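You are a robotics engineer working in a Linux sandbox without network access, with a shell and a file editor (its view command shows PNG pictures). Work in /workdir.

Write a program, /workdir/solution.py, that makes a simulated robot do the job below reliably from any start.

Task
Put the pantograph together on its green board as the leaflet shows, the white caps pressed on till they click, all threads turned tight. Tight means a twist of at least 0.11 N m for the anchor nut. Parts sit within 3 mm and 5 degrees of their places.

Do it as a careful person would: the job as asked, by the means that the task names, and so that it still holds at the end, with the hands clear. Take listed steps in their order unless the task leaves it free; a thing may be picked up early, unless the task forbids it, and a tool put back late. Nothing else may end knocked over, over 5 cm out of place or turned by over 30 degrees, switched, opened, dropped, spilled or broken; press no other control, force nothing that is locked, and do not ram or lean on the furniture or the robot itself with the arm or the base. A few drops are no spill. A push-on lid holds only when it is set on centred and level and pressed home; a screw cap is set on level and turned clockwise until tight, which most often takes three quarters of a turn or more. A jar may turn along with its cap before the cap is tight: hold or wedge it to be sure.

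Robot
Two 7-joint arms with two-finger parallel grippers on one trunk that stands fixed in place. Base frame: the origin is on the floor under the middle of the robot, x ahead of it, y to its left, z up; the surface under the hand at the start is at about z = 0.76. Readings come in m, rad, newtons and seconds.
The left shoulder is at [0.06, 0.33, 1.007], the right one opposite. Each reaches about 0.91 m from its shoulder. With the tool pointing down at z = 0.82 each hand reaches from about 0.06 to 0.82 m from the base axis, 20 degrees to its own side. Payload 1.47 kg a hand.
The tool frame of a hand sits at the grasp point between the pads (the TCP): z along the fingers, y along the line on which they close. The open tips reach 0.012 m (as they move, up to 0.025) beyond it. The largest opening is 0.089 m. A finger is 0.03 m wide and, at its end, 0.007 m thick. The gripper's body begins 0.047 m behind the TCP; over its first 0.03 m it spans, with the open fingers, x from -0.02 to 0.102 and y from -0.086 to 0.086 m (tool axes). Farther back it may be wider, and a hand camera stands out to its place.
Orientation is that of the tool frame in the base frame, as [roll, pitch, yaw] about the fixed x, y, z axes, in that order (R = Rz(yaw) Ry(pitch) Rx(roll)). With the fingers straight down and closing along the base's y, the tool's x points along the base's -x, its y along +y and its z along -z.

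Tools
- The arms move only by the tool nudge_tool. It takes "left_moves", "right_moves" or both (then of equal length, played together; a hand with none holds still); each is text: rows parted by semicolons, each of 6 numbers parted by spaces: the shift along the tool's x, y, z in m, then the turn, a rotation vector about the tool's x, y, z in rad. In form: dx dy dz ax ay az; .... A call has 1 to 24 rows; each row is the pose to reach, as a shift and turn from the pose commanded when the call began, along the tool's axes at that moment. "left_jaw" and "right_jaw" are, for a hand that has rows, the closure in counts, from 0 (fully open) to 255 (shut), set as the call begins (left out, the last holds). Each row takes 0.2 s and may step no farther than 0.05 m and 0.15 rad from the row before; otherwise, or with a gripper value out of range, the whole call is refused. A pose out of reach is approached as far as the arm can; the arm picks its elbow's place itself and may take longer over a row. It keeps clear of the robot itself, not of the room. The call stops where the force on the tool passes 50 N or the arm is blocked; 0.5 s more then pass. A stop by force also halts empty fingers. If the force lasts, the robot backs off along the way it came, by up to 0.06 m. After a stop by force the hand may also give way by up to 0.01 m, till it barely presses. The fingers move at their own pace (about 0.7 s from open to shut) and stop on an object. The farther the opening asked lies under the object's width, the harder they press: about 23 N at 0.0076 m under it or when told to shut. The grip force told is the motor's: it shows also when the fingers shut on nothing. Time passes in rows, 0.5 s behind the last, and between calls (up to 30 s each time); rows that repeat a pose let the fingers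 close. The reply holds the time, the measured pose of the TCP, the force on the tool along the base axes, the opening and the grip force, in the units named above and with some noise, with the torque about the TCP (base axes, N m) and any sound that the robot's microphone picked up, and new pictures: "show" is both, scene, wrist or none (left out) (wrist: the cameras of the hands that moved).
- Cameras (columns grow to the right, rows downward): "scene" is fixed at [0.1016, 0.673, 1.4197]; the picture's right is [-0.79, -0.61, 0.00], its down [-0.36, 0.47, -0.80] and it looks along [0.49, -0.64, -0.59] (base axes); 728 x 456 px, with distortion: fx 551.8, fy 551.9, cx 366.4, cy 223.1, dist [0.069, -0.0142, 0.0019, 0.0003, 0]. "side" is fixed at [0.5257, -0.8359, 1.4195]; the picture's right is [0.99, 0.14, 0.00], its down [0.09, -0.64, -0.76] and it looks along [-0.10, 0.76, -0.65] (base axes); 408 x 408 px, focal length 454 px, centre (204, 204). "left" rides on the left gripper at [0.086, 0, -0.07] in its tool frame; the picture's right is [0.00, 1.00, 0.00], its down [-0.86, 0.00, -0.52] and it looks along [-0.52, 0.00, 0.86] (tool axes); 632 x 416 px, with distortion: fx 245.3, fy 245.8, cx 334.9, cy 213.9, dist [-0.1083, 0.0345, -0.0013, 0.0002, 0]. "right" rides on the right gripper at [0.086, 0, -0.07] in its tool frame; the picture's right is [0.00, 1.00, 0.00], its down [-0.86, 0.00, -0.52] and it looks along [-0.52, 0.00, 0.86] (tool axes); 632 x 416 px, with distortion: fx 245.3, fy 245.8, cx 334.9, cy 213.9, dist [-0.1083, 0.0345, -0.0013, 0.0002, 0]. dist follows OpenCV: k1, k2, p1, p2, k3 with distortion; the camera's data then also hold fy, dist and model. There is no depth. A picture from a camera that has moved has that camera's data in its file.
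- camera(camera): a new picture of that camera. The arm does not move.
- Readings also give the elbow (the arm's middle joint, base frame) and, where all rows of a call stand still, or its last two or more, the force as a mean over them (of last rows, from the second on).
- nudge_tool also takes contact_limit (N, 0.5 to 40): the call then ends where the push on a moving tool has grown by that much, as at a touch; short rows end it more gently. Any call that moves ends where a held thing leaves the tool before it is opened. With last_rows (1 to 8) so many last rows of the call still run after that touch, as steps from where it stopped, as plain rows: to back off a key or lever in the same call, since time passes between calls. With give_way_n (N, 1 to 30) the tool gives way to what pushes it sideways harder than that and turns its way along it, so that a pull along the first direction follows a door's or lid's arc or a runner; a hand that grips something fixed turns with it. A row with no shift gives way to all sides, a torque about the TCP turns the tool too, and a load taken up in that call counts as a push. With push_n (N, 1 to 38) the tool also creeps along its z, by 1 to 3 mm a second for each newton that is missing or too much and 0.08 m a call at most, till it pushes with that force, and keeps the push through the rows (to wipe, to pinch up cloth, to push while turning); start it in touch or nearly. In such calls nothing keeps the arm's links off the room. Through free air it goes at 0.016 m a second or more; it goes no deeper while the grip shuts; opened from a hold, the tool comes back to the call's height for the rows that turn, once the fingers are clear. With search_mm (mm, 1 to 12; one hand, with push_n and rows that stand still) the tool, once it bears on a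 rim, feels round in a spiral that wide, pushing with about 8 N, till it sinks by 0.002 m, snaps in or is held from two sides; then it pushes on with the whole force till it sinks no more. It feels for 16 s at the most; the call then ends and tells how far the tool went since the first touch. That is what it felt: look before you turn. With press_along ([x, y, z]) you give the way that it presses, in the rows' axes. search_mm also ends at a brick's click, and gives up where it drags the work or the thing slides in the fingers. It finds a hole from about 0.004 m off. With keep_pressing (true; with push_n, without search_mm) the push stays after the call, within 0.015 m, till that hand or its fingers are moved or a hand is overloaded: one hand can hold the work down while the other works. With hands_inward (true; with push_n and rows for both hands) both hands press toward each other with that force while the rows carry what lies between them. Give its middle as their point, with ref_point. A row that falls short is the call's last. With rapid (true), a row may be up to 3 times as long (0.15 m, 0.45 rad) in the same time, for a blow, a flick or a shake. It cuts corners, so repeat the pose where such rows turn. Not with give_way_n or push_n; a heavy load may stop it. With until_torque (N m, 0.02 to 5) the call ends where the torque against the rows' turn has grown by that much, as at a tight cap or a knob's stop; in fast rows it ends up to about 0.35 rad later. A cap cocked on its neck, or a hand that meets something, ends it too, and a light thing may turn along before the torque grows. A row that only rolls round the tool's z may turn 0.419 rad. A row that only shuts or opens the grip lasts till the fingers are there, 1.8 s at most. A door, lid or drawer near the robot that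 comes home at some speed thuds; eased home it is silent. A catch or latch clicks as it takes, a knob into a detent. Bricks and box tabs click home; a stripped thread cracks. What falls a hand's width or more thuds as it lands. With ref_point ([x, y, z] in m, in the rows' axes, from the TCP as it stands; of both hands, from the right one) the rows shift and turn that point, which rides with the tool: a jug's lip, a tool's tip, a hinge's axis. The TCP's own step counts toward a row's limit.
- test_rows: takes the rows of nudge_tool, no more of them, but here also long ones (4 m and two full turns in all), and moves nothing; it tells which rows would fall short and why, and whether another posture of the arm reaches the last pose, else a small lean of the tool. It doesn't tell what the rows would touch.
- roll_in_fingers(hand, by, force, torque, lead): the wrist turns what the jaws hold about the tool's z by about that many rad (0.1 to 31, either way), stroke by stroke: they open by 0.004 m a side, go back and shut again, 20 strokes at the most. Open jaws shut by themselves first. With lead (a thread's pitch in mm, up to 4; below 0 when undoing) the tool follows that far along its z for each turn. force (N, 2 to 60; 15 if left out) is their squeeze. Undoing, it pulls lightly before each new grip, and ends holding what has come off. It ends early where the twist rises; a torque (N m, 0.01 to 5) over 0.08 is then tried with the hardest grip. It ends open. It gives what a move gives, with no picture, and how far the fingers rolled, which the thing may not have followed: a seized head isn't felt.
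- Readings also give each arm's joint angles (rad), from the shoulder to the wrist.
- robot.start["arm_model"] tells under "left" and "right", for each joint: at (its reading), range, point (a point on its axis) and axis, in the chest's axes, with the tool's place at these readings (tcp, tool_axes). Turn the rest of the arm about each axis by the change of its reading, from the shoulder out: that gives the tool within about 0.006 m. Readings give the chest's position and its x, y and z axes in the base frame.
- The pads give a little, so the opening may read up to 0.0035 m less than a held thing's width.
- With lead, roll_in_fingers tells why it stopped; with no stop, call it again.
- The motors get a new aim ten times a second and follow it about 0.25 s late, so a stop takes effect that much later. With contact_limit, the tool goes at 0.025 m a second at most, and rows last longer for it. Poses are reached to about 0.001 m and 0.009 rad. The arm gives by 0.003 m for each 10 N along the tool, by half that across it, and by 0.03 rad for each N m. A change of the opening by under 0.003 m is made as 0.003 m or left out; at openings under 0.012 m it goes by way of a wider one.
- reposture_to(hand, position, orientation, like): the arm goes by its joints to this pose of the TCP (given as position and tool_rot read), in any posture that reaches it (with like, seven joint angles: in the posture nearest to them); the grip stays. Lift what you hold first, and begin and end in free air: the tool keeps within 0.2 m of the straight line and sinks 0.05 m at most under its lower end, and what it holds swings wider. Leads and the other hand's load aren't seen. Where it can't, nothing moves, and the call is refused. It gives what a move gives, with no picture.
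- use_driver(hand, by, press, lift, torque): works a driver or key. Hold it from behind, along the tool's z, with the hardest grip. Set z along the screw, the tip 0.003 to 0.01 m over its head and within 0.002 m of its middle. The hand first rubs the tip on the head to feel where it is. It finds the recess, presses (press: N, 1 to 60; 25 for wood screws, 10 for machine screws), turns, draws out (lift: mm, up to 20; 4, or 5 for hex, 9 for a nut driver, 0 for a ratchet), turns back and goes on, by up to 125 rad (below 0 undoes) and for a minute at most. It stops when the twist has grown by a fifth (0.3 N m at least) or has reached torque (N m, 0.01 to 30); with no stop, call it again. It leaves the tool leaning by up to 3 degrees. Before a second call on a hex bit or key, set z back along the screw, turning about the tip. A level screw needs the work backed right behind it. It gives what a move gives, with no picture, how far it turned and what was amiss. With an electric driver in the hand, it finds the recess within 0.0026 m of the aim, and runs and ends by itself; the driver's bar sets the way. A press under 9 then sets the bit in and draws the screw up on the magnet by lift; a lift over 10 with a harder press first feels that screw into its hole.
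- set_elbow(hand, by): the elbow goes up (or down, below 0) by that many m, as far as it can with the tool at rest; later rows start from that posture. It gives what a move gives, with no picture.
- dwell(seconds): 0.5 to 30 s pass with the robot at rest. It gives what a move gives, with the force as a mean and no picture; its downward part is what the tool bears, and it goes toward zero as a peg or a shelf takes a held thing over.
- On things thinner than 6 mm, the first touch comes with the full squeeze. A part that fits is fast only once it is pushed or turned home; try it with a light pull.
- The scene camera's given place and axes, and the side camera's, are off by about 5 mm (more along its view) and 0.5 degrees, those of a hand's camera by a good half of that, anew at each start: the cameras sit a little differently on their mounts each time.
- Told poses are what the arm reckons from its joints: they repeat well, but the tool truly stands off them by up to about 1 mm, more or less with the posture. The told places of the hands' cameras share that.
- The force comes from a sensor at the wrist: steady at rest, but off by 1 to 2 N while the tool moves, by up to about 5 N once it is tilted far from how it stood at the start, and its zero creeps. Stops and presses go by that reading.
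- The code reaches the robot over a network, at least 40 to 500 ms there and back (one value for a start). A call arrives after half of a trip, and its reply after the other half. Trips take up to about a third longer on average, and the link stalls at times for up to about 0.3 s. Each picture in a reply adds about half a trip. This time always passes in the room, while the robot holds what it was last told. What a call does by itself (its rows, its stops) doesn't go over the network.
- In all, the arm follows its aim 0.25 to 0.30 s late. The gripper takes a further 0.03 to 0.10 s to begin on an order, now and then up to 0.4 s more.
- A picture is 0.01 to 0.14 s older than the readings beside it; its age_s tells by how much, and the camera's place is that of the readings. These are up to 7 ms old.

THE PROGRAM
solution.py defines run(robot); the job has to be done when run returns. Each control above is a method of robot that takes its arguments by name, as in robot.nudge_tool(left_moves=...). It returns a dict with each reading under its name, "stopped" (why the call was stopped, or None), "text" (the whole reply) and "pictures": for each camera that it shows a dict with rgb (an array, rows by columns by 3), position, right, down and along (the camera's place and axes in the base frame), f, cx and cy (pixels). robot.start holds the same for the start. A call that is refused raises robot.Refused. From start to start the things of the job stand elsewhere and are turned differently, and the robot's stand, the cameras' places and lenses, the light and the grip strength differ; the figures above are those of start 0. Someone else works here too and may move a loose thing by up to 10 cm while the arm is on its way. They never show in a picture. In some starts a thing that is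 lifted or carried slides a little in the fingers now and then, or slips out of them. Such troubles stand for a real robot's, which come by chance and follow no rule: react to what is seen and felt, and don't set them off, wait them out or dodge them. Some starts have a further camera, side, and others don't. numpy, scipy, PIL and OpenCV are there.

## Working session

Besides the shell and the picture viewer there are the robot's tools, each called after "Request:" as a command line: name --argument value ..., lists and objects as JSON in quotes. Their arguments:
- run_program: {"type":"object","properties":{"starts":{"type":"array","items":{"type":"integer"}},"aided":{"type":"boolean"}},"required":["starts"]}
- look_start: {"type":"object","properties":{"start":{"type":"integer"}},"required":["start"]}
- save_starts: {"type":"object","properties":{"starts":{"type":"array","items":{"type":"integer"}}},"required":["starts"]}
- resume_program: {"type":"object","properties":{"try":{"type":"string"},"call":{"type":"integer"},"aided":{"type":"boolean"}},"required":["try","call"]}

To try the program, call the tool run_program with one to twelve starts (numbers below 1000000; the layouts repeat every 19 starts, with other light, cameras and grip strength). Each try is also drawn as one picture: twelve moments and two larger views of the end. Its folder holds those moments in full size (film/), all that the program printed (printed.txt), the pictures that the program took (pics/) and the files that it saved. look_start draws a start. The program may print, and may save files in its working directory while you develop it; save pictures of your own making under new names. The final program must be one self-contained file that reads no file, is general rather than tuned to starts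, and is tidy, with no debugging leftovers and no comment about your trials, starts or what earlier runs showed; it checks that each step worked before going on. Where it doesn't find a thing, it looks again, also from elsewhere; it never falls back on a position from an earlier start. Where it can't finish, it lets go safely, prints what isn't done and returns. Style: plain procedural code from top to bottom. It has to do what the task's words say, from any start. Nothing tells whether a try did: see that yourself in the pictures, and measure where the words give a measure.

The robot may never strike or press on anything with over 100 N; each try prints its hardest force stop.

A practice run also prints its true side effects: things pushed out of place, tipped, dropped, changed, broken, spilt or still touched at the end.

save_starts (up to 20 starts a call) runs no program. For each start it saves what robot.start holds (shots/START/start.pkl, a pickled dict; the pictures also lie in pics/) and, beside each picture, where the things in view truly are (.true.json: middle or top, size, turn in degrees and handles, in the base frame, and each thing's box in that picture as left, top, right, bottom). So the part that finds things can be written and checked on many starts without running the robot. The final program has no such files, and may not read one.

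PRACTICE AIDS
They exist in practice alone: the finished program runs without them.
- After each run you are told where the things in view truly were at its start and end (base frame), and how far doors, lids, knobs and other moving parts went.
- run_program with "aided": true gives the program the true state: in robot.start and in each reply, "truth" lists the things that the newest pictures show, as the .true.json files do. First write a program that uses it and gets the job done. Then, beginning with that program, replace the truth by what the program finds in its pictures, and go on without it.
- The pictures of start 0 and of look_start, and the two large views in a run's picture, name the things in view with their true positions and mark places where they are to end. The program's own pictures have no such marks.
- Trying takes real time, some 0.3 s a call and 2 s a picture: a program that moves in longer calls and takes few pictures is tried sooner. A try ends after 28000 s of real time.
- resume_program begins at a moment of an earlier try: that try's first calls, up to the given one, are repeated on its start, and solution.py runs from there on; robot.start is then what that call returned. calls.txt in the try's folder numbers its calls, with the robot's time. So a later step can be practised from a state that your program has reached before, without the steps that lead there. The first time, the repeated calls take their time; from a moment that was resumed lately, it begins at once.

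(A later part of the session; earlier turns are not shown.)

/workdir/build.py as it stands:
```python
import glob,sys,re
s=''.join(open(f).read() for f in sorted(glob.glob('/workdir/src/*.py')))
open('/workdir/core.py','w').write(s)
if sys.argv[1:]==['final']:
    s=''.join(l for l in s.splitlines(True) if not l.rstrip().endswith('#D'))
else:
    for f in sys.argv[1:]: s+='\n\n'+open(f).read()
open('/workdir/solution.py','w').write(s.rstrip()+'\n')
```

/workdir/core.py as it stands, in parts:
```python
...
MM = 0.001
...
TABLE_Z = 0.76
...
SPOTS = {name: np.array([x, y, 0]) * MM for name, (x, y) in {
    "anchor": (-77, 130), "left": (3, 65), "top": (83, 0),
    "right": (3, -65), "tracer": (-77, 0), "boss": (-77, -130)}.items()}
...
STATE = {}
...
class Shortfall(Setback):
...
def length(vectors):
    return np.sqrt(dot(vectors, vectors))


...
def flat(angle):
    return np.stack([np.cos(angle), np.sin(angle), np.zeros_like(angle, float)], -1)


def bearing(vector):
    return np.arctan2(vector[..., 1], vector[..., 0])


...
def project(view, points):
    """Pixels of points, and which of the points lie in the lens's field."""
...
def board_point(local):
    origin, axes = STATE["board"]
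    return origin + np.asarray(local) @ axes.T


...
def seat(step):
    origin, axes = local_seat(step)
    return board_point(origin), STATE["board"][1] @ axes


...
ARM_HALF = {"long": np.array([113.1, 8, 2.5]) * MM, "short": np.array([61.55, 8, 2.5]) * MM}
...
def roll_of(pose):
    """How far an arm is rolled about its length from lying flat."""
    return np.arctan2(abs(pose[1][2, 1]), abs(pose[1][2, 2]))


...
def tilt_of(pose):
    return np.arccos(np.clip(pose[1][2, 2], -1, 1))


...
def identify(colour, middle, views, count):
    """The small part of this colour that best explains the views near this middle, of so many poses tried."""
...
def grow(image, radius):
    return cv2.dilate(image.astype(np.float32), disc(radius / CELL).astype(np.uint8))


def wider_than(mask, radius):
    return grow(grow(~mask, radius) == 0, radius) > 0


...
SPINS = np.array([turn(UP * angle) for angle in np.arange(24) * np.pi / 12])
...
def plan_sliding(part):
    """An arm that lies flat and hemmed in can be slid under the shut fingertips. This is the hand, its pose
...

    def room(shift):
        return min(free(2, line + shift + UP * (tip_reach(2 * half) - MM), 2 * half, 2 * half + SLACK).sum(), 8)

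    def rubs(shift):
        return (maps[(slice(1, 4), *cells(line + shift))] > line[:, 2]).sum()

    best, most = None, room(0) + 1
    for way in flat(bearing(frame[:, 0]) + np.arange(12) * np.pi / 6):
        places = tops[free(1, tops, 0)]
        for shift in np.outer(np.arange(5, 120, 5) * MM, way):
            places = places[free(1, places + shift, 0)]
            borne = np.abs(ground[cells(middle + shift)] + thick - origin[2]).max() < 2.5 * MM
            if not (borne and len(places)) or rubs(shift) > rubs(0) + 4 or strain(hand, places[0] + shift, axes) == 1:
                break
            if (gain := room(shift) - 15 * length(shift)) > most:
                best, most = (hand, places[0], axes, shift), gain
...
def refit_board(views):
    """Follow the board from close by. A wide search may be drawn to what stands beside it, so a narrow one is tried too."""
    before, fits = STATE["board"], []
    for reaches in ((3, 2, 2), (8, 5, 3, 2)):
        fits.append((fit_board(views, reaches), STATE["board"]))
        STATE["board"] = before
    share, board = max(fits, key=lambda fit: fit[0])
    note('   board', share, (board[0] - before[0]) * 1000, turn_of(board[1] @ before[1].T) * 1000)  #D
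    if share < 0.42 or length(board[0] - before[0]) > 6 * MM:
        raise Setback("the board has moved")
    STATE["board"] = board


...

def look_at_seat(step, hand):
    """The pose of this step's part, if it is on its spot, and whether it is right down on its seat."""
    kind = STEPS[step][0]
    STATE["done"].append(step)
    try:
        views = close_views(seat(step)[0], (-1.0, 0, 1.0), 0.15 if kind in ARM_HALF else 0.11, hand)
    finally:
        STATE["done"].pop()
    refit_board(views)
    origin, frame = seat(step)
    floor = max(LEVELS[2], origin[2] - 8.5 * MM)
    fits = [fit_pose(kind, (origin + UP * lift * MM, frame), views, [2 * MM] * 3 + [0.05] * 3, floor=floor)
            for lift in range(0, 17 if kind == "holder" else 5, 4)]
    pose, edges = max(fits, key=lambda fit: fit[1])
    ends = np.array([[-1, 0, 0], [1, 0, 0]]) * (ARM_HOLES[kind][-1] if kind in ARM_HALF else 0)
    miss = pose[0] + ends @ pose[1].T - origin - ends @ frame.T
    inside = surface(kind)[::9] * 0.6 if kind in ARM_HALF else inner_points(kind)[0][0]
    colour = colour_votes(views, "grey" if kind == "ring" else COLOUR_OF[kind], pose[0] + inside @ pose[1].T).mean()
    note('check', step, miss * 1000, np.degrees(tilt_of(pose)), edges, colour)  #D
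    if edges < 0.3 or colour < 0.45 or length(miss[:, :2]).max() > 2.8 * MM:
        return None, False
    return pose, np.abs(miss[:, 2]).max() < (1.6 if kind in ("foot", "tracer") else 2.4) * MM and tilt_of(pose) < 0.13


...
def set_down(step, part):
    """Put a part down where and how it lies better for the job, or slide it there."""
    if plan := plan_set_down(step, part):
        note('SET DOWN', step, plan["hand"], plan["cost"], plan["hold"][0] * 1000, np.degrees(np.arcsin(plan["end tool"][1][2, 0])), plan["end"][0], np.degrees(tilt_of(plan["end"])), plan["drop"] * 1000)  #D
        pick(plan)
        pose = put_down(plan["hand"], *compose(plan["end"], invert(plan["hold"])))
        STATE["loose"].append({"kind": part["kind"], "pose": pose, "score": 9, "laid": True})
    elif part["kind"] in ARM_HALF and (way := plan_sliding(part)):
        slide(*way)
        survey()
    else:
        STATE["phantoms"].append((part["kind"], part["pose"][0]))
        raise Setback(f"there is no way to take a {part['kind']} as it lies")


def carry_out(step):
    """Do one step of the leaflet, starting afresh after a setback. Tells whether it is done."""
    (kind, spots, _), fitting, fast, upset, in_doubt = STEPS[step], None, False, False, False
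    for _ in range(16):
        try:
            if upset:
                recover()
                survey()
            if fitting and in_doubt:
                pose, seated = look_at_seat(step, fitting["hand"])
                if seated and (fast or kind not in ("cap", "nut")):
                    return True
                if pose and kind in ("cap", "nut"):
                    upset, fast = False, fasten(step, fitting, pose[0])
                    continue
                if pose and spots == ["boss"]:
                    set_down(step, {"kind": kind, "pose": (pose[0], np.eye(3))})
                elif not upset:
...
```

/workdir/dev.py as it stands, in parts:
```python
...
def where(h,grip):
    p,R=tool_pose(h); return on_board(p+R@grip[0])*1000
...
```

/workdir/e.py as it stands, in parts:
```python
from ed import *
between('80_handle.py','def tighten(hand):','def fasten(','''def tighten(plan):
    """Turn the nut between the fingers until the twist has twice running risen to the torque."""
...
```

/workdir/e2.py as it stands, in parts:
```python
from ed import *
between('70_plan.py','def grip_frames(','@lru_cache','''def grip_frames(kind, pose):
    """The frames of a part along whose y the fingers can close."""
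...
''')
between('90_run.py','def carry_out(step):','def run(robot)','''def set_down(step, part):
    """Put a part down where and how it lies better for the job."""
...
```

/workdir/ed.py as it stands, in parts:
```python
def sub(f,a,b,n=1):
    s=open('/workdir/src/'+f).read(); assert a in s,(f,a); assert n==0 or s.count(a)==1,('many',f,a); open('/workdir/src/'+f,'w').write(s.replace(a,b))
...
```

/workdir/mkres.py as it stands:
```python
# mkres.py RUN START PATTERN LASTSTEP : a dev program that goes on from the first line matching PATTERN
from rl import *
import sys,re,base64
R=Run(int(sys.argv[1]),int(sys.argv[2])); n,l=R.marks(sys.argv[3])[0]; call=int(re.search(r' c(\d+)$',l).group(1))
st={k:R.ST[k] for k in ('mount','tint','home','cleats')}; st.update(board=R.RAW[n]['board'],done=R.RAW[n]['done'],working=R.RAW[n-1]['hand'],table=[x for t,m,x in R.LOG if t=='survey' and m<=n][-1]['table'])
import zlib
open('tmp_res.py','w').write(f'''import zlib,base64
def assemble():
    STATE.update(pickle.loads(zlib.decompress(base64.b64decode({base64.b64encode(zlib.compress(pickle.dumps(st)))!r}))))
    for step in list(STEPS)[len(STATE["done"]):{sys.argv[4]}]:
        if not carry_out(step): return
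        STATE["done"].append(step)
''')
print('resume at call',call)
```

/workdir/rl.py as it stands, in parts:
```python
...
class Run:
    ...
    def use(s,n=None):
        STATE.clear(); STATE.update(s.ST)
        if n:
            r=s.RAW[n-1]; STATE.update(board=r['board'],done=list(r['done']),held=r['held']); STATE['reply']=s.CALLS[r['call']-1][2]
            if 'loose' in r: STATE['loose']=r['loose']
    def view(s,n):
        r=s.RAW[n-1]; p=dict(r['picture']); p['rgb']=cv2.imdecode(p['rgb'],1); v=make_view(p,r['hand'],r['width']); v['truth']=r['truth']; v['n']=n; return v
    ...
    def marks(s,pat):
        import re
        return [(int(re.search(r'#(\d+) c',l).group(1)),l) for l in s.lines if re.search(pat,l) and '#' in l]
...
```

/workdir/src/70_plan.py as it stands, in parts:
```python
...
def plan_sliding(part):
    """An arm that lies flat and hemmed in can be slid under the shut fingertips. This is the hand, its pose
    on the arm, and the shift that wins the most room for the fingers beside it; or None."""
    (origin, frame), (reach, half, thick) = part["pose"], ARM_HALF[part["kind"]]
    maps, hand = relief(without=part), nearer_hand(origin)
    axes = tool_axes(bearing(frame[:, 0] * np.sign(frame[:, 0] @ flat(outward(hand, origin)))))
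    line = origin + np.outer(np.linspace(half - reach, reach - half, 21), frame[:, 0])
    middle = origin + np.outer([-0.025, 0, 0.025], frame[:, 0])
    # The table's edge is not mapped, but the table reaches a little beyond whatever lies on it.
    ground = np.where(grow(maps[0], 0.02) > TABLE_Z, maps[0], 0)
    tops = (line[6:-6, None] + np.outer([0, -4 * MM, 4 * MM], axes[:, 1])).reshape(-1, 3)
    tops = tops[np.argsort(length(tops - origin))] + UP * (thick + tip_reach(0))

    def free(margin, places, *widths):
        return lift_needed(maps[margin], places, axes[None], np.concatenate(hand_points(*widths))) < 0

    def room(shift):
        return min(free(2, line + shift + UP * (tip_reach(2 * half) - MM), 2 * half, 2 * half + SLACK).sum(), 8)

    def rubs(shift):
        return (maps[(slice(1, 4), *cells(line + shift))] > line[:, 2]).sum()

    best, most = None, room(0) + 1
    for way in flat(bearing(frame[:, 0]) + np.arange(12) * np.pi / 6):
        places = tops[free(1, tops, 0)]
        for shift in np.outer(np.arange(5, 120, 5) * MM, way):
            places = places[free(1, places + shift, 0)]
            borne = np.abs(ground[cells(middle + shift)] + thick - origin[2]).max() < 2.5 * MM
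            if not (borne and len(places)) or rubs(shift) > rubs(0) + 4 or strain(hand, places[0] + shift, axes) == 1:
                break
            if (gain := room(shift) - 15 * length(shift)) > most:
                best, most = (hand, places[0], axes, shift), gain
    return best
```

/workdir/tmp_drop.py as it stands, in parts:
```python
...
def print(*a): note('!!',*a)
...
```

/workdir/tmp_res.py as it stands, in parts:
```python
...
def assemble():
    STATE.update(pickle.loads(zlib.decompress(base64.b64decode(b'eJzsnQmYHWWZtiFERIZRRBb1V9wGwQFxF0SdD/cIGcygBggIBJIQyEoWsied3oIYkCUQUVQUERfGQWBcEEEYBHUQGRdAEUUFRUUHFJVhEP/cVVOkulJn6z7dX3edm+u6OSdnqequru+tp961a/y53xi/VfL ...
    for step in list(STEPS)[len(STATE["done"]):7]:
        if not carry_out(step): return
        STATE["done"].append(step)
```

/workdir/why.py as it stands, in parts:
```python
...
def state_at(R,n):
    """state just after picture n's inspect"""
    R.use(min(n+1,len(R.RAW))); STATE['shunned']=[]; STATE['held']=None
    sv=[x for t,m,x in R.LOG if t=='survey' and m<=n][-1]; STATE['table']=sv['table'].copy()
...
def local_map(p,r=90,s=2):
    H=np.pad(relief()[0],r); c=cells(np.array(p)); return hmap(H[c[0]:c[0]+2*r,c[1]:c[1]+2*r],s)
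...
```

View /workdir/v/lastv.png

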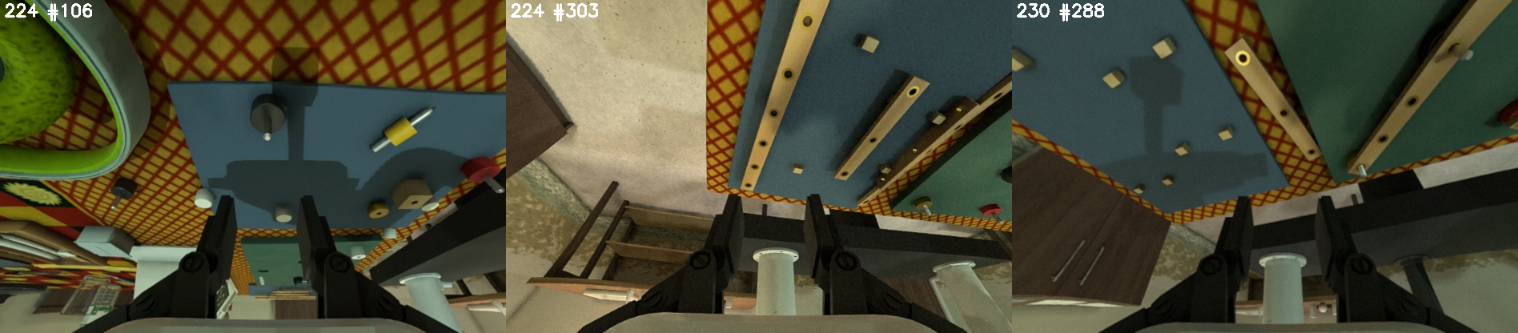

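```bash
cd /workdir && sed '/DROP/q' runs/053_start224/notes.txt | grep -v "blobs\|found\|^   board\|^  arm\|in hand\|level" | cut -c1-130 | head -70; cat > x7.py <<'E'
from rl import *
R=Run(53,224); prev=None
for n,r in enumerate(R.RAW,1):
    if r['board'] is None: continue
    STATE['board']=r['board']; p=board_point(SPOTS['left'])
    T=[t for t in r['truth'] or [] if t['name']=='pivot foot' and length(np.array(t['centre'])[:2]-p[:2])<0.02 and t['centre'][2]<0.8]
    if T:
        k=(np.round(T[0]['centre'],3).tolist(),T[0]['tilt'])
        if k!=prev: print(n,k,r['done'][-1:]); prev=k
E
python3 x7.py | head -12
```

```text
calibrated right 0.98 [0.9 -1.2 -1.0 -1.2 2.6 -3.3] [0.514 0.076 0.772] #8 c12
calibrated left 0.97 [1.7 -0.3 -1.8 -0.2 -9.7 -0.9] [0.514 0.076 0.772] #16 c23
survey board 0.95 [0.514 0.076 0.772] #32 c43
inspect foot 0.98 [0.552 -0.252 0.774] 2.00 [0.13 0.13 0.13] #35 c46
PLAN foot left right 0.65 [0.0 0.0 23.9] 0.00 45.00 0.00 175.30 #35 c46
hover foot [-0.1 -0.1 -0.1] 0.76 #36 c47
gripped foot [-0.5 0.0 0.5] 0.76 22.00 27.9 #37 c49
!! foot left: a part slipped out of the right hand #37 c51
survey board 0.92 [0.514 0.075 0.772] #53 c71
check foot left [[0.2 0.2 -7.8] [0.2 0.2 -7.8]] 6.35 0.36 0.00 #56 c76
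inspect foot 0.49 False False [0.13 0.13 0.13] #59 c80
!! foot left: a foot is not where it was seen #59 c80
survey board 0.93 [0.514 0.075 0.772] #75 c102
check foot left [[0.1 0.1 -8.0] [0.1 0.1 -8.0]] 6.94 0.36 0.00 #78 c107
inspect foot 0.90 [0.532 -0.043 0.779] 1.55 [0.13 0.11 0.13] #81 c111
PLAN foot left right 0.65 [0.0 0.0 23.9] 0.00 45.00 0.00 431.40 #81 c111
hover foot [-0.1 0.1 -0.1] 0.75 #82 c112
gripped foot [-0.6 -0.0 0.4] 0.75 22.00 28.3 #83 c114
!! foot left: a part slipped out of the right hand #84 c117
survey board 0.90 [0.514 0.075 0.772] #100 c137
check foot left [[0.4 0.2 1.2] [0.4 0.2 1.2]] 2.78 0.32 0.56 #103 c142
inspect foot 0.98 [0.596 -0.304 0.773] 1.98 [0.13 0.13 0.13] #106 c145
PLAN foot top right 0.75 [9.5 0.0 23.9] 0.00 30.00 0.00 575.80 #106 c145
hover foot [0.1 0.1 -0.2] 0.79 #107 c146
gripped foot [-0.5 -0.0 0.3] 0.79 21.60 28.0 #108 c148
   touch [-0.0 0.4 -0.8] [0.1 0.0 0.8] #110 c153
check foot top [[-0.8 -0.6 -0.4] [-0.8 -0.6 -0.4]] 2.05 0.65 0.67 #113 c158
inspect foot 0.90 [0.746 -0.21 0.768] 2.27 [0.17 0.15 0.15] #116 c162
PLAN foot right right 0.74 [0.0 0.0 23.9] 0.00 30.00 0.00 636.20 #116 c162
hover foot [0.3 -0.2 -0.1] 0.65 #117 c163
gripped foot [-0.6 -0.0 0.6] 0.65 22.00 27.7 #118 c165
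   touch [0.1 -0.1 3.3] [0.1 -0.1 -0.2] #120 c169
   eased -2.65 [-0.5 -0.6 2.8] #120 c170
check foot right [[-0.1 -0.6 -0.4] [-0.1 -0.6 -0.4]] 2.65 0.63 0.60 #123 c175
inspect tracer 1.09 [0.402 -0.255 0.773] 1.60 [0.13 0.13 0.13] #126 c179
PLAN foot tracer right 0.65 [0.0 0.0 23.9] 0.00 45.00 0.00 696.90 #126 c179
hover tracer [-0.3 -0.2 -0.2] 0.77 #127 c180
gripped tracer [-1.4 0.0 0.8] 0.52 21.60 28.3 #128 c182
   touch [0.4 -0.0 3.4] [-0.2 0.2 0.1] #130 c186
   eased -2.97 [0.0 0.4 0.5] #130 c187
check foot tracer [[-0.4 0.4 -0.5] [-0.4 0.4 -0.5]] 1.67 0.73 0.85 #133 c192
inspect foot 0.86 [0.515 0.14 0.778] 90.24 [0.13 0.11 0.13] #136 c197
SET DOWN arm 1 right 2.15 [0.0 0.0 30.3] 0.00 [0.484 0.068 0.783] 90.00 0.00 #136 c197
hover foot [0.3 0.7 -0.0] 0.54 #137 c200
gripped foot [-0.7 -0.0 0.5] 0.54 14.00 28.2 #138 c202
!! arm 1: a part slipped out of the right hand #138 c204
survey board 0.94 [0.514 0.075 0.772] #154 c224
inspect long 0.92 [0.512 0.399 0.777] 0.06 [0.17 0.17 0.17] #157 c227
PLAN arm 1 left 0.23 [-29.9 0.0 24.6] -5.03 -35.89 0.00 909.00 #157 c227
hover long [-0.3 -0.1 -0.1] 0.91 #158 c228
gripped long [-0.3 0.0 0.5] 0.90 16.00 27.7 #159 c230
DROP arm 1 7 16 [542.2 282.8 846.8] #159 c232
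85 ([0.506, 0.143, 0.778], 90) []
138 ([0.506, 0.143, 0.778], 89) ['foot tracer']
139 ([0.518, 0.148, 0.778], 90) ['foot tracer']
198 ([0.518, 0.149, 0.778], 90) ['foot tracer']
227 ([0.517, 0.149, 0.778], 90) ['foot tracer']
231 ([0.517, 0.148, 0.778], 90) ['foot tracer']
236 ([0.517, 0.149, 0.778], 90) ['foot tracer']
241 ([0.516, 0.149, 0.778], 90) ['foot tracer']
272 ([0.517, 0.149, 0.778], 90) ['foot tracer']
274 ([0.516, 0.149, 0.778], 90) ['foot tracer']
279 ([0.515, 0.149, 0.778], 90) ['foot tracer']
318 ([0.514, 0.15, 0.778], 90) ['foot tracer']
```

```bash
cd /workdir && cat > x7.py <<'E'
import glob,re,collections,numpy as np
P=collections.defaultdict(list); N=[]
for f in sorted(glob.glob('runs/04[0-9]_*/notes.txt')+glob.glob('runs/05*/notes.txt')):
    upset=False
    for l in open(f):
        if l.startswith('!!'): upset=True
        if l.startswith('PLAN'): upset=False
        m=re.match(r'check (.*?) \[\[(.*?)\] \[(.*?)\]\] ([\d.]+) ([\d.]+) ([\d.]+)',l)
        if m:
            k=m.group(1); k='tracer' if k=='foot tracer' else k.split()[0]; e,c=float(m.group(5)),float(m.group(6)); v=np.array((m.group(2)+' '+m.group(3)).split(),float).reshape(2,3)
            if not upset: P[k].append((e,c))
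            elif e>0.25 and c>0.3: N.append((f[5:17],m.group(1),v[0].tolist(),m.group(4),e,c))
for k,v in P.items():
    v=np.array(v); print(k,len(v),np.sort(v[:,0])[:6],np.median(v[:,0]),np.sort(v[:,1])[:6],np.median(v[:,1]))
for n in N: print(n)
E
python3 x7.py; cat > x8.py <<'E'
from rl import *
R=Run(53,224); R.use(103); views=[R.view(k) for k in (101,102,103)]
p=seat('foot left')[0]; f=identify('grey',p,views,8); print(f['kind'],f['pose'][0],np.degrees(tilt_of(f['pose'])),f['score'])
print([(q['kind'],q['pose'][0],round(q['score'],2),round(np.degrees(tilt_of(q['pose'])))) for q in STATE['loose'] if q['kind']=='foot'])
ims=[cv2.resize(cv2.getRectSubPix(pic(v,0.6),(120,120),tuple(map(float,project(v,p)[0]))),None,fx=3,fy=3) for v in views]; cv2.imwrite('v/a.png',np.hstack(ims))
E
python3 x8.py
```

```text
foot 164 [0.46 0.52 0.53 0.53 0.53 0.54] 0.62 [0.56 0.56 0.57 0.58 0.59 0.59] 0.66
tracer 55 [0.66 0.68 0.68 0.69 0.69 0.69] 0.72 [0.78 0.79 0.79 0.81 0.82 0.82] 0.85
arm 199 [0.6  0.6  0.66 0.67 0.67 0.69] 0.77 [0.77 0.78 0.78 0.79 0.79 0.79] 0.82
cap 127 [0.63 0.63 0.65 0.67 0.68 0.69] 0.76 [0.73 0.76 0.76 0.76 0.76 0.77] 0.82
nut 31 [0.56 0.57 0.58 0.59 0.6  0.6 ] 0.63 [0.64 0.64 0.71 0.72 0.75 0.78] 0.87
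holder 31 [0.6  0.64 0.66 0.67 0.68 0.68] 0.71 [0.86 0.87 0.87 0.88 0.88 0.89] 0.91
ring 31 [0.59 0.59 0.59 0.6  0.6  0.61] 0.66 [0.76 0.78 0.79 0.79 0.8  0.8 ] 0.82
('046_start201', 'foot right', [-0.1, -0.0, -0.1], '1.11', 0.69, 0.66)
('046_start203', 'arm 3', [-0.4, 0.1, 5.0], '6.22', 0.27, 0.71)
('046_start203', 'arm 3', [-1.4, 2.6, -3.1], '1.76', 0.28, 0.74)
('047_start208', 'foot top', [-0.7, -0.0, -0.6], '1.43', 0.61, 0.65)
('047_start209', 'cap top', [0.2, -0.4, 1.8], '1.48', 0.79, 0.9)
('047_start209', 'cap top', [0.1, -0.4, 0.5], '1.27', 0.81, 0.89)
('047_start210', 'foot top', [-0.9, -0.5, -0.4], '6.75', 0.39, 0.63)
('047_start210', 'cap left', [-0.1, 0.8, 1.4], '1.84', 0.76, 0.87)
('047_start210', 'cap left', [0.1, 0.6, 0.4], '2.16', 0.76, 0.87)
('047_start211', 'cap top', [-0.4, -0.0, 1.2], '1.27', 0.71, 0.84)
('047_start211', 'cap top', [-0.3, 0.1, -0.2], '1.41', 0.77, 0.81)
('047_start212', 'foot left', [-0.1, 0.5, 1.7], '1.94', 0.29, 0.54)
('047_start212', 'foot left', [0.1, 0.1, 2.1], '7.69', 0.37, 0.6)
('047_start215', 'foot left', [-0.7, 0.6, -0.2], '1.95', 0.63, 0.65)
('047_start215', 'foot tracer', [0.8, 0.3, 2.5], '7.45', 0.29, 0.7)
('049_start221', 'foot tracer', [-0.1, 0.2, -0.0], '1.71', 0.67, 0.87)
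('049_start221', 'arm 1', [-0.0, -0.1, 0.1], '0.15', 0.81, 0.81)
('053_start224', 'foot left', [0.4, 0.2, 1.2], '2.78', 0.32, 0.56)
('053_start228', 'arm 3', [0.6, -0.1, 0.4], '0.22', 0.76, 0.81)
foot [0.52 0.14 0.78] 88.74920588934516 0.8458521990107446
[('foot', array([ 0.6 , -0.3 ,  0.77]), np.float64(1.0), 1), ('foot', array([ 0.75, -0.21,  0.76]), np.float64(0.96), 2), ('foot', array([0.51, 0.14, 0.78]), np.float64(0.82), 84)]
```

View /workdir/v/a.png

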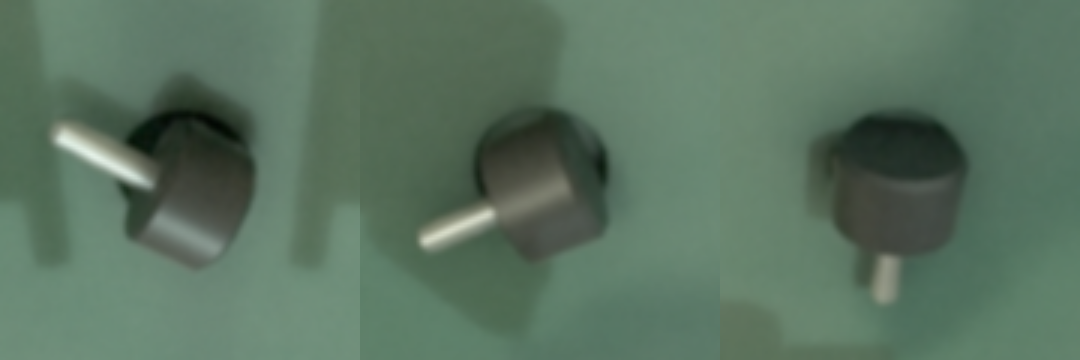

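```bash
cd /workdir && python3 - <<'E'
from ed import *
sub('80_handle.py','''def look_at_seat(step, hand):
    """The pose of this step's part, if it is on its spot, and whether it is right down on its seat."""''','''def look_at_seat(step, hand, felt):
    """The pose of this step's part, if it is on its spot, and whether it is right down on its seat.
    A part that was felt to go on needs less proof than one that may have fallen there."""''')
sub('80_handle.py','if edges < 0.3 or colour','if edges < (0.3 if felt else 0.48) or colour')
sub('90_run.py','look_at_seat(step, fitting["hand"])','look_at_seat(step, fitting["hand"], fast)')
sub('80_handle.py','''Follow the board from close by. A wide search may be drawn to what stands beside it, so a narrow one is tried too.''','''Follow the board from close by, with a narrow search too, as a wide one is drawn to what stands beside it.''')
sub('70_plan.py','for way in flat(bearing(frame[:, 0]) + np.arange(12) * np.pi / 6):','for way in np.r_[SPINS[::2] @ frame[:, 0], SPINS[::6] @ STATE["board"][1][:, 0]] * [1, 1, 0]:')
E
python3 build.py dev2.py tmp_drop.py; cat > x5.py <<'E'
from why import *
import core,time,inspect as I
src=I.getsource(core.plan_sliding).replace("                break","                print(np.round(way[:2],2),round(length(shift)*1000),borne,len(places),rubs(shift),rubs(0),room(shift)); break")
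exec(src,core.__dict__)
for s,kind in ((230,'short'),):
    R=Run(53,s); n=R.marks('no way to take')[0][0]; state_at(R,n); STATE['loose']=R.RAW[n]['loose']; STATE['done']=[d for d in R.RAW[n]['done'] if d!='arm 4']
    for p in STATE['loose']:
        if p['kind'] in ARM_HALF:
            t=time.process_time(); w=core.plan_sliding(p); print(s,p['kind'],p['pose'][0],np.degrees(roll_of(p['pose'])).round(),w and (w[0],(w[1]-p['pose'][0])*1000,w[3]*1000),round(time.process_time()-t,1))
            cv2.imwrite('v/a.png',local_map(p['pose'][0],90,3))
E
python3 x5.py
```

```text
[0.99 0.17] 5 False 18 0 0 0
[0.77 0.64] 5 False 18 0 0 0
[0.35 0.94] 5 False 18 0 0 0
[-0.17  0.99] 5 False 18 0 0 0
[-0.64  0.77] 5 False 18 0 0 0
[-0.94  0.35] 5 False 18 0 0 0
[-0.99 -0.17] 5 False 16 0 0 0
[-0.77 -0.64] 10 True 4 7 0 0
[-0.35 -0.94] 5 True 8 5 0 0
[ 0.17 -0.99] 5 True 7 6 0 0
[ 0.64 -0.77] 10 True 3 15 0 0
[ 0.94 -0.35] 15 True 5 7 0 0
[1.   0.03] 5 False 18 0 0 0
[-0.03  1.  ] 5 False 18 0 0 0
[-1.   -0.03] 5 False 18 0 0 0
[ 0.03 -1.  ] 5 True 7 6 0 0
230 short [0.48 0.15 0.76] 0.0 None 0.2
```

View /workdir/v/a.png

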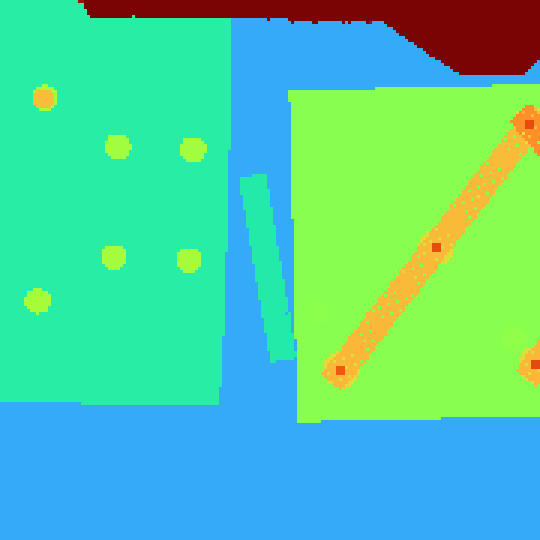

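```bash
cd /workdir && python3 - <<'E'
from ed import *
sub('70_plan.py','''    # The table's edge is not mapped, but the table reaches a little beyond whatever lies on it.
    ground = np.where(grow(maps[0], 0.02) > TABLE_Z, maps[0], 0)
''','''    # The table's edge is not mapped, so the arm's middle stays on or between the things that lie on the table.
    ground = maps[0] * ~wider_than(maps[0] < TABLE_Z + MM, 0.035)
''')
sub('70_plan.py','np.outer([-0.025, 0, 0.025], frame[:, 0])','np.outer([-0.01, 0.01], frame[:, 0])')
E
python3 build.py dev2.py tmp_drop.py; python3 x5.py | tail -5; sed -i "s/((230,'short'),)/((220,'long'),)/; s/Run(53/Run(49/" x5.py; python3 x5.py | tail -1;  python3 mkres.py 53 230 'no way to take' 8 && python3 build.py dev2.py tmp_res.py
```

```text
[ 0.94 -0.35] 15 True 5 7 0 0
[-0.03  1.  ] 15 True 8 8 0 0
[-1.   -0.03] 80 False 16 0 0 2
[ 0.03 -1.  ] 5 True 7 6 0 0
230 short [0.48 0.15 0.76] 0.0 None 0.8
220 long [0.51 0.16 0.76] 0.0 ('left', array([ 0.  ,  0.  , 26.73]), array([-89.93,  -3.55,   0.  ])) 0.7
resume at call 293
```

```bash
cd /workdir && python3 - <<'E'
from ed import *
sub('70_plan.py','wider_than(maps[0] < TABLE_Z + MM, 0.035)','wider_than(maps[-1] < TABLE_Z + MM, 0.025)')
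sub('70_plan.py',"stays on or between the things that lie on the table","stays by or between the things that lie on the table")
sub('70_plan.py','best, most = None, room(0) + 1','best, most = None, room(0)')
sub('70_plan.py','room(shift) - 15 * length(shift)','room(shift) - 8 * length(shift)')
E
python3 build.py dev2.py tmp_drop.py; python3 x5.py | tail -1; sed -i "s/((220,'long'),)/((230,'short'),)/; s/Run(49/Run(53/" x5.py; python3 x5.py | tail -1;  python3 mkres.py 53 230 'no way to take' 8 && sed -i 's/    for step in list(STEPS)\[len/    STATE["done"]=STATE["done"][:7]\n&/' tmp_res.py && python3 build.py dev2.py tmp_res.py
```

```text
220 long [0.51 0.16 0.76] 0.0 ('left', array([ 0.  ,  0.  , 26.73]), array([-104.92,   -4.14,    0.  ])) 0.7
230 short [0.48 0.15 0.76] 0.0 ('left', array([ 0.  ,  0.  , 26.73]), array([-94.97,  -2.4 ,  -0.  ])) 0.8
resume at call 293
```

Request:
resume_program --try "053_start230" --call 293 --aided true

```text
start 230: the program ran to its end; ended at 1541 s after 134 calls; force stops 0; side effects: none; picture: runs/054_start230/film.png
truly, at the start (base frame, m): setting board middle [0.495, -0.027, 0.778], turned -88.0 degrees; pivot foot middle [0.461, -0.225, 0.782], turned 120.0 degrees; pivot foot middle [0.508, -0.228, 0.782], turned 116.0 degrees; pivot foot middle [0.525, -0.287, 0.782], turned 57.0 degrees; tracer foot middle [0.608, -0.251, 0.782], turned 149.0 degrees; long arm middle [0.531, 0.351, 0.776], turned -2.0 degrees; long arm middle [0.529, 0.301, 0.776], turned -2.0 degrees; short arm middle [0.527, 0.251, 0.776], turned -2.0 degrees; short arm middle [0.525, 0.201, 0.776], turned -2.0 degrees; lead holder middle [0.64, -0.412, 0.773], turned -109.0 degrees; ring weight middle [0.562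, -0.355, 0.771], turned -84.0 degrees; pivot cap middle [0.42, -0.433, 0.766], turned 158.0 degrees; pivot cap middle [0.405, -0.29, 0.772], turned 93.0 degrees; pivot cap middle [0.568, -0.416, 0.772], turned 12.0 degrees; pivot cap middle [0.412, -0.235, 0.772], turned -155.0 degrees; anchor nut middle [0.444, -0.389, 0.772], turned -128.0 degrees
truly, at the end (base frame, m): setting board middle [0.495, -0.027, 0.778], turned -88.0 degrees; pivot foot middle [0.5, -0.092, 0.783], turned 132.0 degrees; pivot foot middle [0.578, -0.025, 0.783], turned 129.0 degrees; pivot foot middle [0.497, 0.038, 0.783], turned 101.0 degrees; tracer foot middle [0.418, -0.029, 0.783], turned -174.0 degrees; long arm middle [0.497, 0.038, 0.783], turned -38.0 degrees; long arm middle [0.5, -0.092, 0.789], turned 40.0 degrees; short arm middle [0.458, 0.004, 0.788], turned 40.0 degrees; short arm middle [0.459, -0.06, 0.783], turned -38.0 degrees; lead holder middle [0.64, -0.412, 0.773], turned -109.0 degrees; ring weight middle [0.562, -0.355, 0.771], turned -84.0 degrees; pivot cap middle [0.42, -0.433, 0.766], turned 158.0 degrees; pivot cap middle [0.405, -0.29, 0.772], turned 93.0 degrees; pivot cap middle [0.568, -0.416, 0.772], turned 12.0 degrees; pivot cap middle [0.412, -0.235, 0.772], turned -155.0 degrees; anchor nut middle [0.444, -0.389, 0.772], turned -128.0 degrees
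Not done: cap left, cap top, cap right, cap tracer, nut, holder, ring.
cpu 65 wall 255 sim 1541.3 pictures 88 calls 134
```

```bash
cd /workdir && grep "SLID\|inspect\|SET\|PLAN\|^!!\|check" runs/054_start230/notes.txt | cut -c1-150 | head -30; python3 mkres.py 53 224 'check foot left .*0.32 0.56' 2 && sed -i 's/    for step in list(STEPS)\[len/    STATE["done"]=[]\n&/' tmp_res.py && python3 build.py dev2.py tmp_res.py
```

```text
inspect short 0.59 [0.483 0.15 0.763] 2.30 [0.17 0.17 0.17] #19 c22
SLID left [-90.0 -2.2 0.0] [-84.8 -3.3 -1.2] [5.0 0.9 9.0] #19 c26
inspect short 0.59 [0.453 0.149 0.763] 1.36 [0.17 0.17 0.17] #38 c49
SLID left [-42.2 15.7 -0.0] [-37.1 13.7 -1.2] [4.4 -1.7 7.6] #38 c53
inspect short 0.61 [0.431 0.156 0.763] 6.21 [0.17 0.17 0.17] #57 c77
SLID left [-23.4 8.7 -0.0] [-19.6 7.6 -1.3] [2.5 -1.3 9.2] #57 c81
inspect short 0.60 [0.42 0.161 0.763] 2.46 [0.17 0.17 0.17] #76 c106
SET DOWN arm 4 left 5.71 [55.0 0.0 23.0] 0.00 [0.532 0.108 0.774] 0.00 0.30 #76 c106
inspect short 0.74 [0.533 0.108 0.775] 2.35 [0.17 0.17 0.17] #81 c118
PLAN arm 4 right 0.34 [0.0 0.0 23.0] -0.03 40.58 0.00 1494.40 #81 c118
check arm 4 [[-0.1 -0.4 -0.1] [-0.2 -0.4 -0.2]] 0.47 0.74 0.80 #88 c132
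!! Not done: cap left, cap top, cap right, cap tracer, nut, holder, ring. #88 c134
!! cpu 65 wall 255 sim 1541.30 pictures 88 calls 134 #88 c134
resume at call 142
```

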